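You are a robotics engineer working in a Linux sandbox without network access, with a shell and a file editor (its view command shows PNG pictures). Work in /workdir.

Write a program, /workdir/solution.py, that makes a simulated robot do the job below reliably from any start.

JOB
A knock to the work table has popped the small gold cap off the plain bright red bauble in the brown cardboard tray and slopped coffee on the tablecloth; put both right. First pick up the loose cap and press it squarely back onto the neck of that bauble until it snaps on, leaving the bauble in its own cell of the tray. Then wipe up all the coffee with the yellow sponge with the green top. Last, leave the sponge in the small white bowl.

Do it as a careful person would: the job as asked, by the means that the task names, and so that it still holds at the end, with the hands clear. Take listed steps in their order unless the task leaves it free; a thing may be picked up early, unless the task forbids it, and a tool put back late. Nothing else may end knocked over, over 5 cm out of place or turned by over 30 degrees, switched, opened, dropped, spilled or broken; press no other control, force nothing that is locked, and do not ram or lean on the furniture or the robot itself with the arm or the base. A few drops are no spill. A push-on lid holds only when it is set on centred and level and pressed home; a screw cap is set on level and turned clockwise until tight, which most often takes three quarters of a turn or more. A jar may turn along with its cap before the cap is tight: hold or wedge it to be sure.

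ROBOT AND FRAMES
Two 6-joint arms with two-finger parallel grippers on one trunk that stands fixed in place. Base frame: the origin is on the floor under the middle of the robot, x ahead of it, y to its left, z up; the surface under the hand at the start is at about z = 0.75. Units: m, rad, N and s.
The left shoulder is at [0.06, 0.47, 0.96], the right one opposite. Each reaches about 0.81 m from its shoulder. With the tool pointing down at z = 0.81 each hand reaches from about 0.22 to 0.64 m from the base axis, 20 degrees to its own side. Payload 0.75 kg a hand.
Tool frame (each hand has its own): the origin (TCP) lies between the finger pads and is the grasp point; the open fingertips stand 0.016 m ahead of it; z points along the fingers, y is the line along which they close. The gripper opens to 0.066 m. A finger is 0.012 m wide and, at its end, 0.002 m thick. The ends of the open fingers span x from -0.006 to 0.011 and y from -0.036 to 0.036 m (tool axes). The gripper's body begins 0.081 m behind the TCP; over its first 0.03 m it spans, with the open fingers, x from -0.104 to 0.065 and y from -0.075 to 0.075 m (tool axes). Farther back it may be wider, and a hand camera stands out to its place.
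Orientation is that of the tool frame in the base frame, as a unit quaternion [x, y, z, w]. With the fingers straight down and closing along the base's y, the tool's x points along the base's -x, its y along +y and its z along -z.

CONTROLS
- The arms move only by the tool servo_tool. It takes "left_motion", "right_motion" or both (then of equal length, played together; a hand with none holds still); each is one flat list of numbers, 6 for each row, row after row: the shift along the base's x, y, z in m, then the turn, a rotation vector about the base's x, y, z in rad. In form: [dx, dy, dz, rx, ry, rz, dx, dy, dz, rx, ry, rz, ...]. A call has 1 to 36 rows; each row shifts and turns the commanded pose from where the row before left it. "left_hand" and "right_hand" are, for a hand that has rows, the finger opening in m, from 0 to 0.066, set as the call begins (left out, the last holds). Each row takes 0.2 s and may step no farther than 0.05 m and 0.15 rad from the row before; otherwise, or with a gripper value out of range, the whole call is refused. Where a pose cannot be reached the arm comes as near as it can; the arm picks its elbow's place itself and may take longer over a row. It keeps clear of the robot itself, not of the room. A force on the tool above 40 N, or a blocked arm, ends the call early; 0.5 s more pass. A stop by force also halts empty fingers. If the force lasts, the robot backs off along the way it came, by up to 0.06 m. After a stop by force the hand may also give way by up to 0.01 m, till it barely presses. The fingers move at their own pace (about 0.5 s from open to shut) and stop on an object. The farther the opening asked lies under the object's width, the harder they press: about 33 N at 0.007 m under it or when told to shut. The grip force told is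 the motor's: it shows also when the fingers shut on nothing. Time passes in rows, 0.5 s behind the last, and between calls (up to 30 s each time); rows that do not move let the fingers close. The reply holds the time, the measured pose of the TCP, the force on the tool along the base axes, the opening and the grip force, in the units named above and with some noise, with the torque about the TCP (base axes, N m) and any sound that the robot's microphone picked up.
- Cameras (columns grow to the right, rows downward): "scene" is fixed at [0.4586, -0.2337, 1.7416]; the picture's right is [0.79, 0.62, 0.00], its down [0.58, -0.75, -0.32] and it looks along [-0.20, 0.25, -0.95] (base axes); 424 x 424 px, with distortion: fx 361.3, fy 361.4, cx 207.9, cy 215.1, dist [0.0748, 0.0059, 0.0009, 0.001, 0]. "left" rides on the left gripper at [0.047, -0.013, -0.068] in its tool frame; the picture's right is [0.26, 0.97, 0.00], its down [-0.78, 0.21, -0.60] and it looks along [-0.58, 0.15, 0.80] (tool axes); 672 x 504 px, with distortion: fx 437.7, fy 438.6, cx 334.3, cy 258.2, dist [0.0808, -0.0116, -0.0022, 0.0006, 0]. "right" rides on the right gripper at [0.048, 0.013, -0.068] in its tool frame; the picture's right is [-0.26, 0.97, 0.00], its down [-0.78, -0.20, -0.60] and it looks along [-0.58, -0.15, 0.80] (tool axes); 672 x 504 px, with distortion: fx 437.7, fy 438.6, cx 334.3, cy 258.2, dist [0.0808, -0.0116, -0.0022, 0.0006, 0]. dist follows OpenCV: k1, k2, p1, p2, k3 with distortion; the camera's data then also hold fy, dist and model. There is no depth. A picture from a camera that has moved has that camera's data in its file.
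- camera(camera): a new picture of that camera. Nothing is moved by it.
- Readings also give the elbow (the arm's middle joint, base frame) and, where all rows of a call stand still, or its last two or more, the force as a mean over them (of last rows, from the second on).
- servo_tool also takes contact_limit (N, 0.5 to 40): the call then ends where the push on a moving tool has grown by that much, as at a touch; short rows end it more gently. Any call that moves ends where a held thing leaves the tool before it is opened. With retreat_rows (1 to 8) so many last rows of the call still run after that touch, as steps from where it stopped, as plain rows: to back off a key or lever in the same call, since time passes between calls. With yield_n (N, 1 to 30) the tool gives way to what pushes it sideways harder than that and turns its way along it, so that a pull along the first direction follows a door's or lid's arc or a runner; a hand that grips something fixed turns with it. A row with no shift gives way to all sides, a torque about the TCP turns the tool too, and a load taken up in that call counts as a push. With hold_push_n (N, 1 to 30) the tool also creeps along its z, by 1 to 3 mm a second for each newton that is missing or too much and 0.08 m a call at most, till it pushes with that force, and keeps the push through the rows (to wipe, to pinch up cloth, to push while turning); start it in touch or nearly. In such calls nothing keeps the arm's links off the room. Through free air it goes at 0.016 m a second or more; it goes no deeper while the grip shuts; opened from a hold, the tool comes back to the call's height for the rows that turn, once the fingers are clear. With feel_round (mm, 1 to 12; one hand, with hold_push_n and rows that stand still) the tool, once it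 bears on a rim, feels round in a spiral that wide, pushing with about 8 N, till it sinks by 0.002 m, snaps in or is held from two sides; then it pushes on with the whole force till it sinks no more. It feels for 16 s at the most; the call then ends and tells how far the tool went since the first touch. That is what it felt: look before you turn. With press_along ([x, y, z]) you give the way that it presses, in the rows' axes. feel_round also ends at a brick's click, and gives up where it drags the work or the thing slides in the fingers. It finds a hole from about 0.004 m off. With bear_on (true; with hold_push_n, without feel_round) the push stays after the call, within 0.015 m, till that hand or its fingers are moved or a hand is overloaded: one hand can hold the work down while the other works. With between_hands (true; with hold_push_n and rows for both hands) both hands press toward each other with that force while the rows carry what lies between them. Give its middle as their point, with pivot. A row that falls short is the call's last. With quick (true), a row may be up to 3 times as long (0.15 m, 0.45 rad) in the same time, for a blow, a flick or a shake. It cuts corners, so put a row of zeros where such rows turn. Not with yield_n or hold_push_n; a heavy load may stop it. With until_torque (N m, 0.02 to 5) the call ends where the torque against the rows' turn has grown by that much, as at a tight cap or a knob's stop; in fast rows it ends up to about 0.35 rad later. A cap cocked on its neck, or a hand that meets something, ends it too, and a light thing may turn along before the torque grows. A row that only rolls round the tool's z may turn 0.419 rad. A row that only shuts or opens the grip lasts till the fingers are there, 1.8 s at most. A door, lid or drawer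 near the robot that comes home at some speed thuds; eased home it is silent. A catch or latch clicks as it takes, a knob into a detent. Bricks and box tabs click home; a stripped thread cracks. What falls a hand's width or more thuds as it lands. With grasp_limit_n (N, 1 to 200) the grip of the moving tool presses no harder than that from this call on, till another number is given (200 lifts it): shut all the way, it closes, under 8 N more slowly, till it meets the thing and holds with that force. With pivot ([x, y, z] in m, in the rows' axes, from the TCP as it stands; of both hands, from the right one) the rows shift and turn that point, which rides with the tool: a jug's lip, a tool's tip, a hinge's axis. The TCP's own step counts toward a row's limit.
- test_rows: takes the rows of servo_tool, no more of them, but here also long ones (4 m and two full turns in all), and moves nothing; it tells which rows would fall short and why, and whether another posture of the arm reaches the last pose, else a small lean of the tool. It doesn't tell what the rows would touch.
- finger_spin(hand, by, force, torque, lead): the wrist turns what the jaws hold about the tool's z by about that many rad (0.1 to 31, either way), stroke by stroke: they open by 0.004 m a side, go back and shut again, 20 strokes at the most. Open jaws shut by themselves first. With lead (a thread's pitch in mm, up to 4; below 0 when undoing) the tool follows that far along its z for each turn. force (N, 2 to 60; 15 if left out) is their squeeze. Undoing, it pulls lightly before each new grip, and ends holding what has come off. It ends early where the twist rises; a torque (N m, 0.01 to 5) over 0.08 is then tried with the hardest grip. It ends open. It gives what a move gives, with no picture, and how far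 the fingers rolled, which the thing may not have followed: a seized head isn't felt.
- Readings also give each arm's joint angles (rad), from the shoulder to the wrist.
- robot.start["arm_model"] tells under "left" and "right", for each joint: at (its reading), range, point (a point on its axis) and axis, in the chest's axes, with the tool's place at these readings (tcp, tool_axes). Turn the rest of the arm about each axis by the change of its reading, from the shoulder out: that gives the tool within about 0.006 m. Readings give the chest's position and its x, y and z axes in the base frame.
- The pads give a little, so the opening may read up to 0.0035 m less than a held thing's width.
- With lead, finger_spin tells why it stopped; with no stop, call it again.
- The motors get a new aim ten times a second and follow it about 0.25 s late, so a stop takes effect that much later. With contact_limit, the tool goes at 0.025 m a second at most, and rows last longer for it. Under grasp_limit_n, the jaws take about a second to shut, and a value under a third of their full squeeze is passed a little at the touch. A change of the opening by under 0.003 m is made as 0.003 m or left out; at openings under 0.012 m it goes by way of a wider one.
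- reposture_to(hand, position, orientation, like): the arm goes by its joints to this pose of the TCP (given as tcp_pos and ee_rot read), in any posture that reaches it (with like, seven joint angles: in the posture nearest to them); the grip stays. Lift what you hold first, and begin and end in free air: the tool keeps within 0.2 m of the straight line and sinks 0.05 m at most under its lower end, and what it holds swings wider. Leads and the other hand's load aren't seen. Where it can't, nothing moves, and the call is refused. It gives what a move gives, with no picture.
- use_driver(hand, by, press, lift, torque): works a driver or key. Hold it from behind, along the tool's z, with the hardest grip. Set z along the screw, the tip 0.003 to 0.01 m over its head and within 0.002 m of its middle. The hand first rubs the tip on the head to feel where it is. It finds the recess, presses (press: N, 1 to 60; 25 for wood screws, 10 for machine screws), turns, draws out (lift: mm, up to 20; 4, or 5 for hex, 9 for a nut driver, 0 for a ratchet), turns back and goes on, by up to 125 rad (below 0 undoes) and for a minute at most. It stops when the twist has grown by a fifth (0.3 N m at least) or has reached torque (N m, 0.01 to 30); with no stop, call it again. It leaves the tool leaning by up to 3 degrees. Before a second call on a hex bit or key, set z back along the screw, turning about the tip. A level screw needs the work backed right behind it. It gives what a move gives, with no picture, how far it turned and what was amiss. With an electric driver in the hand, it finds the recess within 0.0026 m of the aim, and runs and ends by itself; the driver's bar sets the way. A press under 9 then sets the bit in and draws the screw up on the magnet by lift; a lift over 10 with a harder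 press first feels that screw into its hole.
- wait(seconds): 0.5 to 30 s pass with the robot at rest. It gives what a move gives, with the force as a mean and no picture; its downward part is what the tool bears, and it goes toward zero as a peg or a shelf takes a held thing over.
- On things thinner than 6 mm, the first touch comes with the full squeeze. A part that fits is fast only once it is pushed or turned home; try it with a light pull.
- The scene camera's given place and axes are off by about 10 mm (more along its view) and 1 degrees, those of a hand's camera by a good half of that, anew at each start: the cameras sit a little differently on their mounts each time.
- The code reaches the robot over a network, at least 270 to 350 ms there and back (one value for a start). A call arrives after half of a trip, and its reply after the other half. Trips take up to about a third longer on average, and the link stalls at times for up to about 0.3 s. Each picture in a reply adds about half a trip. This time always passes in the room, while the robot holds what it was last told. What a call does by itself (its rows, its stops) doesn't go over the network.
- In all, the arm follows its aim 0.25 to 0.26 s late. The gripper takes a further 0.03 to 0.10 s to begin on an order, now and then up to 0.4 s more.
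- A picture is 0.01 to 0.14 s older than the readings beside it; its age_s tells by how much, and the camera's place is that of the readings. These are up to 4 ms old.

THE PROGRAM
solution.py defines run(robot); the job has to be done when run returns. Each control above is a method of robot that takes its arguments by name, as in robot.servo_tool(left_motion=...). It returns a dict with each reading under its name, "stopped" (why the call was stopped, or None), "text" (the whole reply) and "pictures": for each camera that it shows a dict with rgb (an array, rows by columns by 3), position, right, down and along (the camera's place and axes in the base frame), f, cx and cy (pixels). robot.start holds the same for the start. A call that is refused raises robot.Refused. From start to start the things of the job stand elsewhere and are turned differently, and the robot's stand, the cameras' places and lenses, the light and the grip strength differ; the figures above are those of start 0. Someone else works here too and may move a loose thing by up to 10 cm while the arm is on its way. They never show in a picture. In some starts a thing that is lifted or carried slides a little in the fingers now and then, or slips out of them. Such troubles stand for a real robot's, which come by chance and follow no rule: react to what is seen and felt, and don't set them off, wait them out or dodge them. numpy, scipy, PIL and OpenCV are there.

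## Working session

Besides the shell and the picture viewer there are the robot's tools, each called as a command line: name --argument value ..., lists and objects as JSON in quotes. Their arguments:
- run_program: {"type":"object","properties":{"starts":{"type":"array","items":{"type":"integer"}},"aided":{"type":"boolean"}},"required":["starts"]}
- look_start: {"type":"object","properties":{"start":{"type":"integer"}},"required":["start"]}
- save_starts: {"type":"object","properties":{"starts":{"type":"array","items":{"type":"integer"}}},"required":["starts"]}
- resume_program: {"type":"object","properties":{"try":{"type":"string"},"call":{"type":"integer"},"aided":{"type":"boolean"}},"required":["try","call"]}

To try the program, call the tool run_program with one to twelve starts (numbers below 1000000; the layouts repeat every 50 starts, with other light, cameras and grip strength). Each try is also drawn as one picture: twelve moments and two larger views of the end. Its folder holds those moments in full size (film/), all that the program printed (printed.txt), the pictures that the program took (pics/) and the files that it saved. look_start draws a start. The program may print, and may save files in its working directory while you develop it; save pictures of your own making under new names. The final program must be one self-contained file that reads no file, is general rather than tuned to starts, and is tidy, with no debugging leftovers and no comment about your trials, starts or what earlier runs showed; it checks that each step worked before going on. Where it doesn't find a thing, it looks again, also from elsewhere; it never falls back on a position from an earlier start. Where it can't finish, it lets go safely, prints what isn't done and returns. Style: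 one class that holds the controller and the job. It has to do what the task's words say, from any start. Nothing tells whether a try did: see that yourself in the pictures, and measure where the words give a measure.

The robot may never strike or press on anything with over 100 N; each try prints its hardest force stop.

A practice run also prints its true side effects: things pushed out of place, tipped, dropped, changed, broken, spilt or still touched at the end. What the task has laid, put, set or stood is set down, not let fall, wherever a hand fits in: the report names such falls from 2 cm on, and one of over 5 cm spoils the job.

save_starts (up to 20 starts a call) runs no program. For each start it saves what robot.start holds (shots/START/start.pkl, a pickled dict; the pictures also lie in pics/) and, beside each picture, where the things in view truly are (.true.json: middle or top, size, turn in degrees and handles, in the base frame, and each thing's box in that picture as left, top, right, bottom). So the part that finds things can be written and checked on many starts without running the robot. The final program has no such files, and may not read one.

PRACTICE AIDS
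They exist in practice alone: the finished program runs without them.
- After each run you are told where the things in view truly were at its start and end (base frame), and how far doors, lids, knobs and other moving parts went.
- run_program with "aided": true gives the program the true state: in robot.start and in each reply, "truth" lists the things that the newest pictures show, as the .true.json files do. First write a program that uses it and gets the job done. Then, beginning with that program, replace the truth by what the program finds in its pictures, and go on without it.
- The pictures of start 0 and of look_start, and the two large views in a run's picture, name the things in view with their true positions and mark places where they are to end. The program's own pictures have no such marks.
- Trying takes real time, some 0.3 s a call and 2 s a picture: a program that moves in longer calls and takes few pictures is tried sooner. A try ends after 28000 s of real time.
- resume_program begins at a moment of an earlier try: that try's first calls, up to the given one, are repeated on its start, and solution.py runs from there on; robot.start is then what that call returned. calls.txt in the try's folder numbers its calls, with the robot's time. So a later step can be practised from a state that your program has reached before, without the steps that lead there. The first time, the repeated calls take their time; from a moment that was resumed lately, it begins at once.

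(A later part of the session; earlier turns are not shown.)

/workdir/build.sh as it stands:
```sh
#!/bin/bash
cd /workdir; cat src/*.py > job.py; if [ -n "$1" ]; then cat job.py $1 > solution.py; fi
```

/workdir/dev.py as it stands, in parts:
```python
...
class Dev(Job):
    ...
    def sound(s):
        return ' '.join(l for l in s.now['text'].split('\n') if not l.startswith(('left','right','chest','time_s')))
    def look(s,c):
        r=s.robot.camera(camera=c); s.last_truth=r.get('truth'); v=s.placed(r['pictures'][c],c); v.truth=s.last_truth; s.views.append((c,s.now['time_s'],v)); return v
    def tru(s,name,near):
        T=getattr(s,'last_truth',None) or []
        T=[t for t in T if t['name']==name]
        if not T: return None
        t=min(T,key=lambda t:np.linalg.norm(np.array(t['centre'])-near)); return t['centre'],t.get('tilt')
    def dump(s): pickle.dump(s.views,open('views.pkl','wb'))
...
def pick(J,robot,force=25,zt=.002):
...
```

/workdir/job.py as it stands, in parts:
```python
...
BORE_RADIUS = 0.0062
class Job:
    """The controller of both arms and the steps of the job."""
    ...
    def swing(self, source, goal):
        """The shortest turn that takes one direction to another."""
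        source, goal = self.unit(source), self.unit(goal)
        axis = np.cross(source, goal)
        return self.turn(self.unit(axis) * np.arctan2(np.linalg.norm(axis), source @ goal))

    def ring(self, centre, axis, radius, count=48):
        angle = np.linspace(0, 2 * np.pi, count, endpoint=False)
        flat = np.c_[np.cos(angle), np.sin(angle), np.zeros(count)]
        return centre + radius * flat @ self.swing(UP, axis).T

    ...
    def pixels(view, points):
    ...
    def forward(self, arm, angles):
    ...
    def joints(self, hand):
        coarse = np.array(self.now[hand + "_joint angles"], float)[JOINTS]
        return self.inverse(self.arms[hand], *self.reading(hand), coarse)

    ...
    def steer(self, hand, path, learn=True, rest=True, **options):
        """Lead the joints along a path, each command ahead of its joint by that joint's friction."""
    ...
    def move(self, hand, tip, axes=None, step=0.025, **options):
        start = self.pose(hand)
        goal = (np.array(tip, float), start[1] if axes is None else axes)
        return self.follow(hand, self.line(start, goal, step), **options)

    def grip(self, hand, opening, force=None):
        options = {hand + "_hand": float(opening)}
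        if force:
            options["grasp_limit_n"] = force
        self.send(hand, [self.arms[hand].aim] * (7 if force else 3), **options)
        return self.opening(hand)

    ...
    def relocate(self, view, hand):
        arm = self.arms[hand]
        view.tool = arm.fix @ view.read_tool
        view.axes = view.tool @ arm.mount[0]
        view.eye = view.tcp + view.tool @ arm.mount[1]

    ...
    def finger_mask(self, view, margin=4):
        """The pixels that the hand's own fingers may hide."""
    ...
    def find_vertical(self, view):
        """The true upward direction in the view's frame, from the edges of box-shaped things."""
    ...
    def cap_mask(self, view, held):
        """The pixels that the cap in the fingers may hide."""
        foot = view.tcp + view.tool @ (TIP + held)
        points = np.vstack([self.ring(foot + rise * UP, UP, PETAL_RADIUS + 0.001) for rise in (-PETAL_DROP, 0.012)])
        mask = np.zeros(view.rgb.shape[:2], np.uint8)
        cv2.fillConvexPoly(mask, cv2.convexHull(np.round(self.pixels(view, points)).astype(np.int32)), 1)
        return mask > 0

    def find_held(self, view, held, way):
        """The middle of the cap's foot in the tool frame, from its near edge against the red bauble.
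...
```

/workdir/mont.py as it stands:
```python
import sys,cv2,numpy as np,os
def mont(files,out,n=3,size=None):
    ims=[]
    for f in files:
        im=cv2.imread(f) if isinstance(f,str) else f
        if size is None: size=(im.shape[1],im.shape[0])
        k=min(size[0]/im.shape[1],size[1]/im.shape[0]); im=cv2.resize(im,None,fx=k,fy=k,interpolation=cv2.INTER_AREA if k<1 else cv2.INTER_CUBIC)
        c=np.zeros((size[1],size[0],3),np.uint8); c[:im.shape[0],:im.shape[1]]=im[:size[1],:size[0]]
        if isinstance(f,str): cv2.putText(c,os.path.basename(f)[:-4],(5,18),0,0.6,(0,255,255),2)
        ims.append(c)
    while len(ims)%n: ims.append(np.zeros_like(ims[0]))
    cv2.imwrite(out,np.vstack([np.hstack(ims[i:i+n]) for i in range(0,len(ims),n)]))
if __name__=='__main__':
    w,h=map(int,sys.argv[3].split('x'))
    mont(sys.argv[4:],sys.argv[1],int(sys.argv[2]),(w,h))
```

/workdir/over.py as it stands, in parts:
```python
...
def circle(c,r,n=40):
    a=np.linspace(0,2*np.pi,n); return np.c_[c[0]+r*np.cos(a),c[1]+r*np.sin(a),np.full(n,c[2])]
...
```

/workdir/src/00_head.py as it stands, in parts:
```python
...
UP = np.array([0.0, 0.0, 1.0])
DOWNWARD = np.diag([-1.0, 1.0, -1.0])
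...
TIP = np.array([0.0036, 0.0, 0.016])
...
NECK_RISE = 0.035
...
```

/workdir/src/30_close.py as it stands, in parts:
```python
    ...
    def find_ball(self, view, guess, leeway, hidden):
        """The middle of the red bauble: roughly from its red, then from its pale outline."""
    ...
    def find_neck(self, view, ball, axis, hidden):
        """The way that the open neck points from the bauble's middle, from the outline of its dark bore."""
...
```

View /workdir/tmp/a.png

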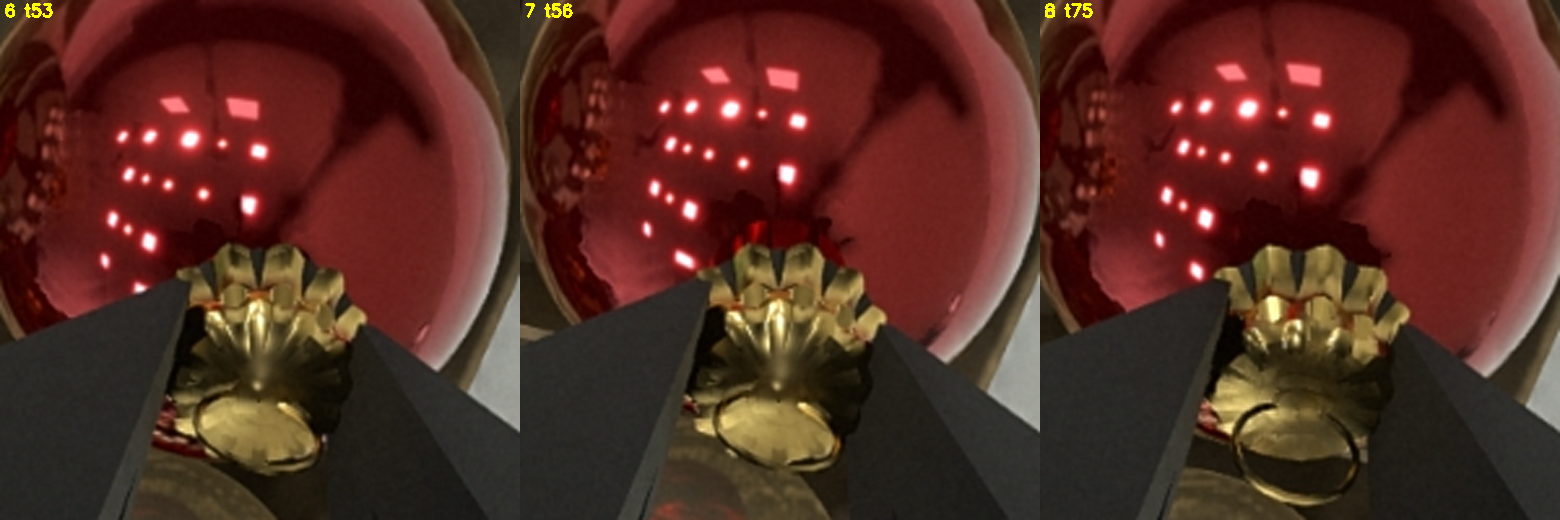

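```bash
cd /workdir
cat > devtouch.py <<'E'
def run(robot):
    J=Dev(robot); h='left'; arm=J.arms[h]; rng=np.random.default_rng(1); log=[]
    try:
        red,held=pick(J,robot,force=40); X=np.array([1.,0,0]); b=None
        def see(lee=0):
            v=J.look(h); hid=J.finger_mask(v)|J.cap_mask(v,held)
            return v,J.find_ball(v,b.centre if b else red,lee,hid),hid
        v,b,hid=see(.02); r=J.find_vertical(v); arm.fix=J.swing(r.up,UP)@arm.fix; J.relocate(v,h)
        J.move(h,b.centre+[0,0,.068],DOWNWARD)
        v,b,hid=see(.01); axis=J.find_neck(v,b.centre,UP,hid).axis; ball0=b.centre
        def foot(q):
            p,R,Jm=J.forward(arm,q); o=arm.fix@R@(TIP+held)
            return p+o, Jm[:3]+np.cross(Jm[3:].T,o).T
        for k in range(16):
            J.move(h,b.centre+axis*NECK_RISE+[.006,0,.024]-DOWNWARD@held,DOWNWARD)
            v,b,hid=see(); n=J.find_neck(v,b.centre,UP,hid); axis=n.axis; t0=J.tru('plain bauble',red)
            J.move(h,b.centre+axis*NECK_RISE+[.001,-.0007,.004 if k else .006]-DOWNWARD@held,DOWNWARD)
            v,b,hid=see(); held=J.find_held(v,held,X)
            mouth=b.centre+axis*NECK_RISE; aim=mouth+(np.r_[rng.normal(size=2)*.0003,0] if k else [0,.0015,0]); steps=[]
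            for i in range(10):
                q=J.joints(h); f,Jm=foot(q); land=f+Jm[:,1]*(aim[2]-f[2])/Jm[2,1]
                A=Jm[:2,[0,4]]-np.outer(Jm[:2,1],Jm[2,[0,4]])/Jm[2,1]
                d=np.zeros(6); d[[0,4]]=np.linalg.solve(A,(aim-land)[:2]); size=d*np.linalg.norm(Jm,axis=0)
                gap=f[2]-aim[2]; steps.append(np.r_[size[[0,4]],gap]*1e3)
                if np.abs(size).max()>.003 or not .0015<gap<.008: J.move(h,aim-Jm[:,1]/-Jm[2,1]*.004-DOWNWARD@held,DOWNWARD); continue
                d[np.abs(size)<.0003]=0
                if not d.any(): break
                J.steer(h,[q+d/2,q+d])
            q=J.joints(h); f,Jm=foot(q); d=np.zeros(6); d[1]=(aim[2]-(.0025 if k else .005)-f[2])/Jm[2,1]; land=f+Jm[:,1]*(aim[2]-f[2])/Jm[2,1]
            J.steer(h,[q+d*s for s in (.25,.5,.75,1)],learn=False); F=J.now['left_force']; snd=J.sound()
            q2=J.joints(h); f,Jm=foot(q2)
            if k==0:
                ray=TIP+held-arm.mount[1]; held=held+ray/ray[2]*(f[2]-mouth[2])*[1,0,1]; f,Jm=foot(q2)
            at=f+Jm[:,1]*(aim[2]-f[2])/Jm[2,1]
            J.look(h); log.append(dict(k=k,steps=steps,plan=land-mouth,at=at-mouth,sink=(f-mouth)[2],ball=b.centre-ball0,axis=axis,held=held,dq=q2-q-d,snd=snd,cap=J.tru('bauble cap',red+[0,0,.04]),tb=J.tru('plain bauble',red),t0=t0,share=n.share))
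            d[1]=(aim[2]+.005-f[2])/Jm[2,1]
            J.steer(h,[q2+d*s for s in (.33,.67,1)],learn=False)
    finally: J.dump(); pickle.dump(log,open('log.pkl','wb'))
E
cat devbase.py devcap.py devtouch.py > dev.py; ./build.sh dev.py
cat > an6.py <<'E'
import pickle,glob,sys,numpy as np
np.set_printoptions(linewidth=250,suppress=True,precision=1)
for f in sorted(glob.glob(f'runs/{sys.argv[1]}_*/log.pkl')):
    print(f)
    for d in pickle.load(open(f,'rb')):
        print(d['k'],'n',len(d['steps']),'plan',d['plan'][:2]*1e3,'at',d['at'][:2]*1e3,'sink %.1f'%(d['sink']*1e3),'ball',d['ball'][:2]*1e3,'ax',np.degrees(d['axis'][:2]),d['t0'][1],'held %.1f'%(d['held'][0]*1e3),'tilts',d['cap'][1],d['tb'][1],d['cap'][0][2],d['snd'])
E
```

```text
(no output)
```

run_program --starts '[3,0,1]' --aided true

```text
start 3: the program crashed; ended at 117 s after 64 calls; force stops 0; side effects: plain bauble/cap is still touched; sponge was laid on the spill, not wiped over it; picture: runs/016_start3/film.png
truly, at the start (base frame, m): plain bauble middle [0.374, 0.278, 0.786], turned -90.0 degrees; sponge middle [0.33, -0.394, 0.766]; weighing bowl middle [0.463, -0.268, 0.774], turned -166.0 degrees; bauble cap middle [0.374, 0.062, 0.823], turned -90.0 degrees; bauble cap middle [0.374, 0.134, 0.823], turned -90.0 degrees; bauble cap middle [0.374, 0.206, 0.823], turned -90.0 degrees; plain bauble middle [0.374, 0.062, 0.786], turned -90.0 degrees; plain bauble middle [0.374, 0.134, 0.786], turned -90.0 degrees; bauble cap middle [0.446, 0.134, 0.823], turned -90.0 degrees; bauble cap middle [0.29, 0.02, 0.759], turned -90.0 degrees; plain bauble middle [0.374, 0.206, 0.786], turned -90.0 degrees; bauble cap middle [0.446, 0.206, 0.823], turned -90.0 degrees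; plain bauble middle [0.446, 0.134, 0.786], turned -90.0 degrees; bauble tray middle [0.41, 0.17, 0.764], turned -90.0 degrees; plain bauble middle [0.446, 0.206, 0.786], turned -90.0 degrees; bauble cap middle [0.446, 0.278, 0.823], turned -90.0 degrees
truly, at the end (base frame, m): plain bauble middle [0.374, 0.278, 0.786], turned -90.0 degrees; sponge middle [0.33, -0.394, 0.766]; weighing bowl middle [0.463, -0.268, 0.774], turned -166.0 degrees; bauble cap middle [0.381, 0.277, 0.852], turned -90.0 degrees; bauble cap middle [0.446, 0.278, 0.823], turned -90.0 degrees; bauble cap middle [0.374, 0.206, 0.823], turned -90.0 degrees; plain bauble middle [0.446, 0.278, 0.786], turned -90.0 degrees; bauble cap middle [0.446, 0.206, 0.823], turned -90.0 degrees; plain bauble middle [0.374, 0.206, 0.786], turned -90.0 degrees; plain bauble middle [0.446, 0.206, 0.786], turned -90.0 degrees; bauble cap middle [0.374, 0.134, 0.823], turned -90.0 degrees; bauble tray middle [0.41, 0.17, 0.764], turned -90.0 degrees; bauble cap middle [0.446, 0.134, 0.823], turned -90.0 degrees; plain bauble middle [0.374, 0.134, 0.786], turned -90.0 degrees; plain bauble middle [0.446, 0.134, 0.786], turned -90.0 degrees; clear acrylic blank middle [0.545, 0.235, 0.751], turned -90.0 degrees
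truly, parts that move: turntable switch slides from 0 (shut) to 14 (open) mm: 0 at the start, 0 to 0 on the way, 0 at the end
grip 0.015 28.1 held [0.3 0.  1.4]
Traceback (most recent call last):
  File "solution.py", line 604, in run
    v,b,hid=see(); n=J.find_neck(v,b.centre,UP,hid); axis=n.axis; t0=J.tru('plain bauble',red)
                                                          ^^^^^^
AttributeError: 'NoneType' object has no attribute 'axis'

start 0: the program crashed; ended at 233 s after 133 calls; force stops 0; side effects: plain bauble/cap is still touched; sponge was laid on the spill, not wiped over it; picture: runs/016_start0/film.png
truly, at the start (base frame, m): plain bauble middle [0.424, 0.328, 0.786], turned -90.0 degrees; sponge middle [0.34, -0.234, 0.766]; weighing bowl middle [0.496, -0.226, 0.774], turned 166.0 degrees; bauble cap middle [0.424, 0.184, 0.823], turned -90.0 degrees; bauble cap middle [0.424, 0.256, 0.823], turned -90.0 degrees; bauble cap middle [0.424, 0.112, 0.823], turned -90.0 degrees; bauble cap middle [0.496, 0.184, 0.823], turned -90.0 degrees; plain bauble middle [0.424, 0.184, 0.786], turned -90.0 degrees; bauble cap middle [0.496, 0.256, 0.823], turned -90.0 degrees; plain bauble middle [0.424, 0.256, 0.786], turned -90.0 degrees; plain bauble middle [0.424, 0.112, 0.786], turned -90.0 degrees; bauble cap middle [0.496, 0.328, 0.823], turned -90.0 degrees; plain bauble middle [0.496, 0.184, 0.786], turned -90.0 degrees; plain bauble middle [0.496, 0.256, 0.786], turned -90.0 degrees; bauble tray middle [0.46, 0.22, 0.764], turned -90.0 degrees; kitchen scale tare button middle [0.589, -0.105, 0.769], slid to -0.0 (shut 0.0, open 0.002)
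truly, at the end (base frame, m): plain bauble middle [0.424, 0.328, 0.786], turned -90.0 degrees; sponge middle [0.34, -0.234, 0.766]; weighing bowl middle [0.496, -0.226, 0.774], turned 166.0 degrees; bauble cap middle [0.427, 0.327, 0.853], turned -90.0 degrees; bauble cap middle [0.496, 0.328, 0.823], turned -90.0 degrees; bauble cap middle [0.424, 0.256, 0.823], turned -90.0 degrees; plain bauble middle [0.496, 0.328, 0.786], turned -90.0 degrees; plain bauble middle [0.424, 0.256, 0.786], turned -90.0 degrees; bauble cap middle [0.496, 0.256, 0.823], turned -90.0 degrees; plain bauble middle [0.496, 0.256, 0.786], turned -90.0 degrees; bauble cap middle [0.424, 0.184, 0.823], turned -90.0 degrees; bauble tray middle [0.46, 0.22, 0.764], turned -90.0 degrees; plain bauble middle [0.424, 0.184, 0.786], turned -90.0 degrees; bauble cap middle [0.496, 0.184, 0.823], turned -90.0 degrees; plain bauble middle [0.496, 0.184, 0.786], turned -90.0 degrees; clear acrylic blank middle [0.595, 0.285, 0.751], turned -90.0 degrees
truly, parts that move: kitchen scale tare button slides from 0 (shut) to 2 (open) mm: -0 at the start, -0 to -0 on the way, -0 at the end; turntable switch slides from 0 (shut) to 14 (open) mm: 0 at the start, 0 to 0 on the way, 0 at the end
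grip 0.0148 33.1 held [-0.5  0.   1.7]
Traceback (most recent call last):
  File "solution.py", line 604, in run
    v,b,hid=see(); n=J.find_neck(v,b.centre,UP,hid); axis=n.axis; t0=J.tru('plain bauble',red)
                                                          ^^^^^^
AttributeError: 'NoneType' object has no attribute 'axis'

start 1: the program crashed; ended at 36 s after 17 calls; force stops 0; side effects: plain bauble/cap is still touched; sponge was laid on the spill, not wiped over it; picture: runs/016_start1/film.png
truly, at the start (base frame, m): plain bauble middle [0.324, 0.278, 0.786], turned -90.0 degrees; sponge middle [0.263, -0.196, 0.766]; weighing bowl middle [0.414, -0.275, 0.774], turned -97.0 degrees; bauble cap middle [0.324, 0.134, 0.823], turned -90.0 degrees; bauble cap middle [0.324, 0.062, 0.823], turned -90.0 degrees; bauble cap middle [0.396, 0.134, 0.823], turned -90.0 degrees; bauble cap middle [0.324, 0.206, 0.823], turned -90.0 degrees; bauble cap middle [0.396, 0.206, 0.823], turned -90.0 degrees; plain bauble middle [0.324, 0.134, 0.786], turned -90.0 degrees; plain bauble middle [0.324, 0.062, 0.786], turned -90.0 degrees; plain bauble middle [0.396, 0.134, 0.786], turned -90.0 degrees; plain bauble middle [0.324, 0.206, 0.786], turned -90.0 degrees; plain bauble middle [0.396, 0.206, 0.786], turned -90.0 degrees; bauble cap middle [0.396, 0.278, 0.823], turned -90.0 degrees; bauble tray middle [0.36, 0.17, 0.764], turned -90.0 degrees; turntable switch middle [0.478, 0.107, 0.767], slid to 0.0 (shut 0.0, open 0.014)
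truly, at the end (base frame, m): plain bauble middle [0.324, 0.278, 0.786], turned -90.0 degrees; sponge middle [0.263, -0.196, 0.766]; weighing bowl middle [0.414, -0.275, 0.774], turned -97.0 degrees; bauble cap middle [0.331, 0.277, 0.851], turned -90.0 degrees; bauble cap middle [0.396, 0.278, 0.823], turned -90.0 degrees; bauble cap middle [0.324, 0.206, 0.823], turned -90.0 degrees; plain bauble middle [0.396, 0.278, 0.786], turned -90.0 degrees; bauble cap middle [0.396, 0.206, 0.823], turned -90.0 degrees; plain bauble middle [0.324, 0.206, 0.786], turned -90.0 degrees; plain bauble middle [0.396, 0.206, 0.786], turned -90.0 degrees; bauble cap middle [0.324, 0.134, 0.823], turned -90.0 degrees; bauble tray middle [0.36, 0.17, 0.764], turned -90.0 degrees; bauble cap middle [0.396, 0.134, 0.823], turned -90.0 degrees; plain bauble middle [0.324, 0.134, 0.786], turned -90.0 degrees; plain bauble middle [0.396, 0.134, 0.786], turned -90.0 degrees; clear acrylic blank middle [0.495, 0.235, 0.751], turned -90.0 degrees
truly, parts that move: turntable switch slides from 0 (shut) to 14 (open) mm: 0 at the start, 0 to 0 on the way, 0 at the end
grip 0.0147 27.1 held [-0.5  0.   2.3]
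Traceback (most recent call last):
  File "solution.py", line 604, in run
    v,b,hid=see(); n=J.find_neck(v,b.centre,UP,hid); axis=n.axis; t0=J.tru('plain bauble',red)
                                                          ^^^^^^
AttributeError: 'NoneType' object has no attribute 'axis'
```

```bash
cd /workdir; python3 an6.py 016
```

```text
runs/016_start0/log.pkl
0 n 10 plan [0.3 1.8] at [-0.7  2.4] sink 0.0 ball [-0.2 -0.2] ax [0.9 0.2] 0 held -0.1 tilts 0 0 0.828 
1 n 4 plan [-0.1  0.5] at [-0.2  0.9] sink 0.1 ball [ 0.  -0.1] ax [ 0.7 -0.1] 0 held -0.4 tilts 1 1 0.828 
2 n 3 plan [ 0.4 -0.2] at [ 1.  -0.3] sink 0.2 ball [-0.3 -0.1] ax [-0.5  0.8] 1 held -0.4 tilts 1 1 0.828 
3 n 10 plan [-0.3  0.4] at [0.5 0.1] sink 0.2 ball [-0.2  0. ] ax [-0.6  1. ] 1 held -0.4 tilts 0 1 0.828 
4 n 2 plan [-0.2  0.5] at [0.9 0.7] sink 0.4 ball [-0.3 -0.3] ax [-4.3 -0.6] 1 held -0.4 tilts 1 1 0.828 
5 n 5 plan [ 0.1 -0.2] at [-0.1 -0.2] sink 0.1 ball [-0. -0.] ax [-0.3  0.4] 1 held -0.4 tilts 0 1 0.828 
6 n 2 plan [0.1 0.4] at [0.2 0.1] sink 0.1 ball [-0.7 -0.1] ax [-1.   0.6] 1 held -0.4 tilts 0 2 0.828 
7 n 3 plan [-0.  -0.1] at [0.4 0.1] sink 0.5 ball [-1.  -0.3] ax [-5.4 -0.6] 3 held -0.4 tilts 1 2 0.828 
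8 n 8 plan [-0.  -0.2] at [-0.1 -0.5] sink 0.2 ball [-0.9 -0.1] ax [-1.2  0.3] 2 held -0.4 tilts 0 2 0.828 
9 n 4 plan [ 0.2 -0.3] at [ 0.4 -0.5] sink 0.5 ball [-0.8 -0. ] ax [-4.5 -0.2] 2 held -0.4 tilts 1 1 0.828 
runs/016_start1/log.pkl
runs/016_start3/log.pkl
0 n 6 plan [-0.   1.3] at [-1.4  1.5] sink 0.0 ball [-0.   0.1] ax [0.1 0.2] 0 held 0.3 tilts 0 0 0.828 
1 n 2 plan [0.1 0.2] at [0.2 0.3] sink -0.3 ball [-0.  -0.2] ax [ 0.5 -0.3] 1 held -0.1 tilts 1 1 0.828 
2 n 4 plan [ 0.2 -0.2] at [0.2 0.2] sink 0.3 ball [ 0.2 -0.2] ax [ 0.3 -0.5] 1 held -0.1 tilts 0 1 0.828 
3 n 10 plan [ 0.8 -0.3] at [ 0.8 -0.3] sink 0.1 ball [-0.1  0.1] ax [-0.   0.3] 0 held -0.1 tilts 2 1 0.828 
```

```bash
cd /workdir; python3 - <<'E'
import pickle,glob,numpy as np
np.set_printoptions(linewidth=250,suppress=True,precision=1)
for f in sorted(glob.glob('runs/016_*/log.pkl')):
    for d in pickle.load(open(f,'rb')):
        s=np.array(d['steps']); print(d['k'],'t',s[:,0],'r',s[:,1],'gap',s[[0,-1],2],'dq',d['dq']*1e3)
E
cat > t7.py <<'E'
import pickle,cv2,numpy as np,sys
from job import *
from mont import mont
J=Job.__new__(Job); np.set_printoptions(linewidth=200,suppress=True,precision=2)
ims=[]
for s,red,idx in ((0,[.424,.328,.784],(4,5,17,26,35)),(3,[.374,.278,.784],(3,4,5,8,17)),(1,[.324,.274,.784],(3,4,5))):
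    V=pickle.load(open(f'runs/016_start{s}/views.pkl','rb')); held=np.array([0,0,.001])
    for i in idx:
        v=V[i][2]; hid=J.finger_mask(v)|J.cap_mask(v,held); b=J.find_ball(v,np.array(red),.02,hid); cc=J.pixels(v,b.centre+UP*.035)
        k=320/100; o=cc.astype(int)-50; im=cv2.resize(v.rgb[o[1]:o[1]+100,o[0]:o[0]+100,::-1],(320,320),interpolation=cv2.INTER_CUBIC)
        im=(255*(im/255)**.5).astype(np.uint8)
        n=J.find_neck(v,b.centre,UP,hid)
        if n:
            for p in J.pixels(v,J.ring(b.centre+n.axis*NECK_RISE,n.axis,BORE_RADIUS*n.size,24)): cv2.circle(im,tuple(((p-o+.5)*k).astype(int)),1,(0,255,0),-1)
        ims.append(im)
mont(ims,'tmp/a.png',5,(320,320))
E
python3 t7.py
```

```text
0 t [-1.2 -1.3 -0.5  0.8 -0.7  0.1  0.1  0.2  0.2  0.3] r [-1.  -0.1  0.9  0.4  0.2  1.   0.8  0.5  0.3  0.3] gap [6.8 7. ] dq [ 0.1 -8.1  0.3 -3.3 -2.2  4.1]
1 t [-0.8  0.4  0.5  0.1] r [-1.7  1.2  0.7 -0.3] gap [4.  4.1] dq [-0.9 -6.8  0.4 -0.2  0.5  1.2]
2 t [0.  0.3 0.3] r [-1.2  0.8  0.3] gap [4.  4.2] dq [-0.9 -6.6 -0.6  1.3 -1.7  0.3]
3 t [ 0.2  0.3 -1.1 -0.8 -0.5  0.3  0.6  0.5  0.4  0.2] r [-1.5 -0.4  0.1  0.3  0.3 -0.6 -0.1  0.   0.2  0.6] gap [3.5 5.6] dq [ 0.2 -6.8 -0.2 -0.2 -3.8  2.3]
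4 t [-0.5  0.3] r [ 0.  -0.2] gap [4.3 4.3] dq [-1.  -5.5 -3.4 -1.   0.3 -0.4]
5 t [-0.4 -0.4  1.  -0.4 -0.3] r [ 0.1 -0.1 -0.1 -0.4  0.1] gap [4.  4.8] dq [ 0.9 -6.3 -0.2 -1.5  1.3  5.8]
6 t [-0.4  0.3] r [ 0.4 -0. ] gap [4.2 4.4] dq [ 0.8 -6.  -1.  -0.2  0.2  2.9]
7 t [-1.2  0.   0. ] r [-1.5 -0.5  0.2] gap [3.6 4.1] dq [-0.1 -8.   0.4 -1.9 -2.3  1.1]
8 t [-0.3 -0.3  0.4 -0.8 -0.3 -0.1 -0.3 -0.3] r [ 0.5  0.7 -0.7  0.5 -0.5  0.6 -0.1  0.2] gap [3.6 4.9] dq [-0.1 -7.7  1.3  2.2 -2.4 -1.4]
9 t [-0.7 -0.6 -0.  -0.1] r [-0.9  0.7 -0.5  0.3] gap [3.9 5. ] dq [ 0.3 -7.4 -0.5 -0.1 -0.5  0.4]
0 t [-2.2  0.4 -0.5 -0.9 -0.8 -0.1] r [ 0.3  0.1  0.5 -0.2 -0.   0.1] gap [6.5 6.5] dq [-0.6 -8.6 -0.9  1.8  0.8  0.1]
1 t [-0.6 -0. ] r [-0.  0.] gap [4.6 5. ] dq [ 0.  -5.7 -0.2 -1.  -0.   0.5]
2 t [ 0.7 -1.   0.2  0.2] r [0.3 0.1 0.3 0. ] gap [3.8 3.5] dq [-2.3 -8.4  1.6  3.  -1.6 -2.3]
3 t [-0.6 -0.1 -1.2 -0.9 -1.5 -0.8 -1.1 -0.3 -0.4 -0. ] r [-1.1 -0.5  0.3  0.2  0.3 -0.1  0.1  0.6 -0.   0.6] gap [3.9 6.6] dq [-0.7 -6.7 -0.5  1.7  0.3 -0.1]
```

View /workdir/tmp/a.png

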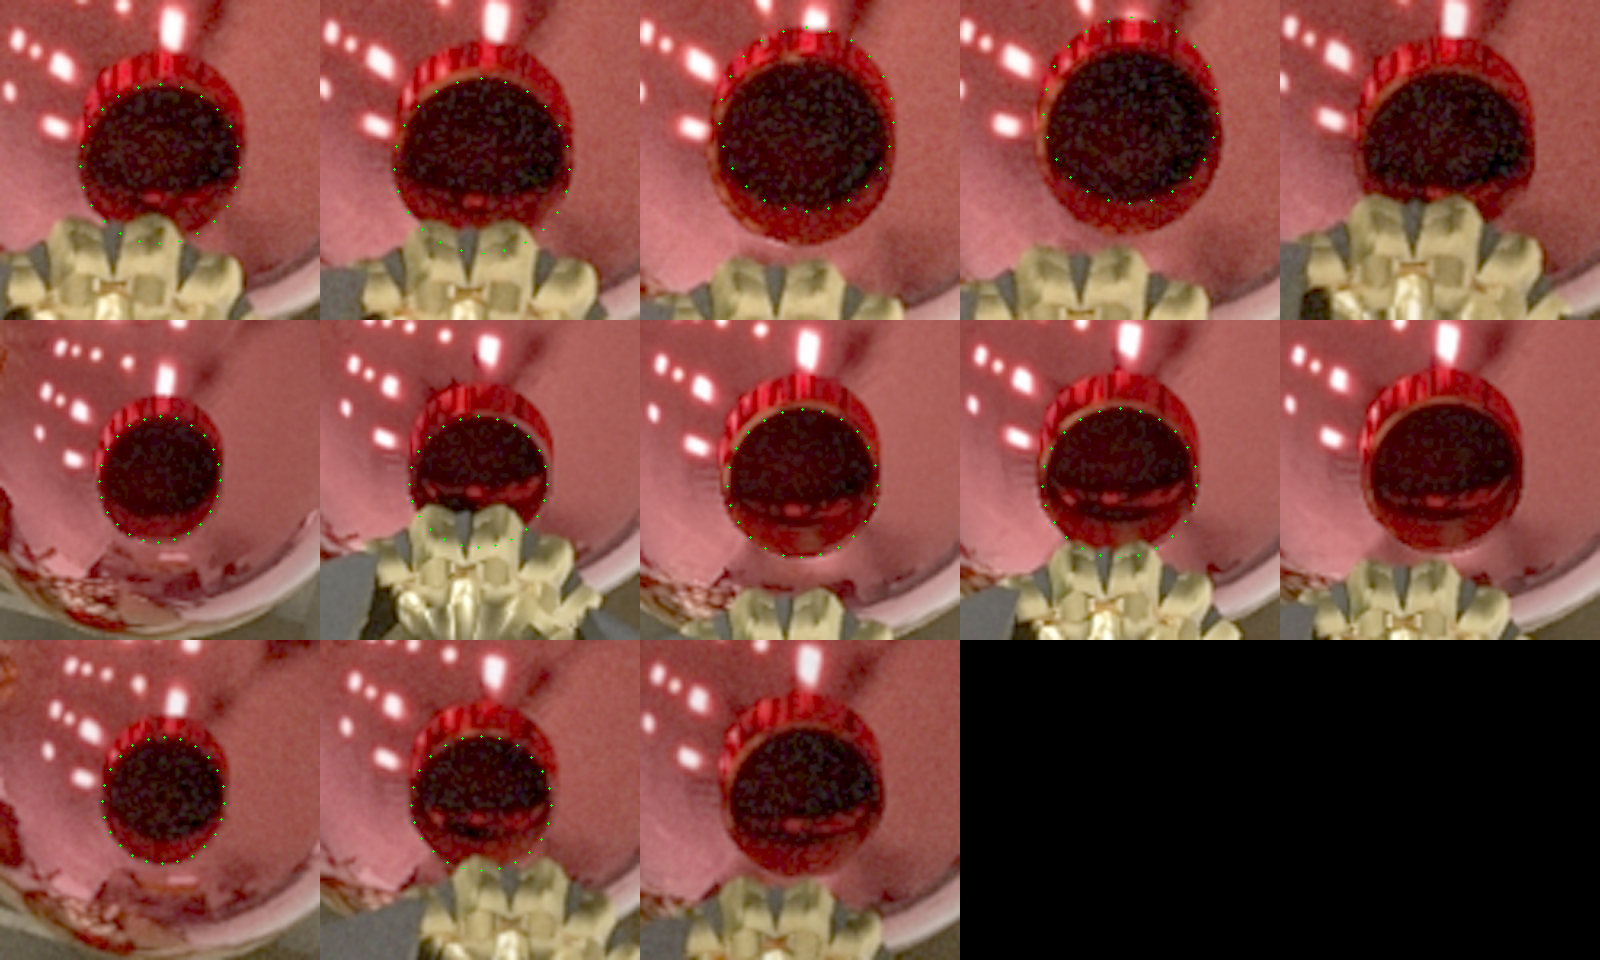

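```bash
cd /workdir && ls && wc -l src/*.py dev*.py
```

```text
an1.py
an2.py
an3.py
an4.py
an5.py
an6.py
base.py
build.sh
dev.py
devbase.py
devcap.py
devtouch.py
fing1.py
fing2.py
geo.py
job.py
kin.py
mont.py
over.py
pics
runs
sheet.py
sheet2.py
shots
solution.py
src
start0
t1.py
t2.py
t3.py
t4.py
t5.py
t6.py
t7.py
tab.py
tmp
vw.py
   34 src/00_head.py
   19 src/05_init.py
   92 src/10_geom.py
  132 src/15_arm.py
  111 src/20_calib.py
  115 src/30_close.py
   37 src/32_held.py
   86 dev.py
   22 devbase.py
   26 devcap.py
   38 devtouch.py
  712 total
```

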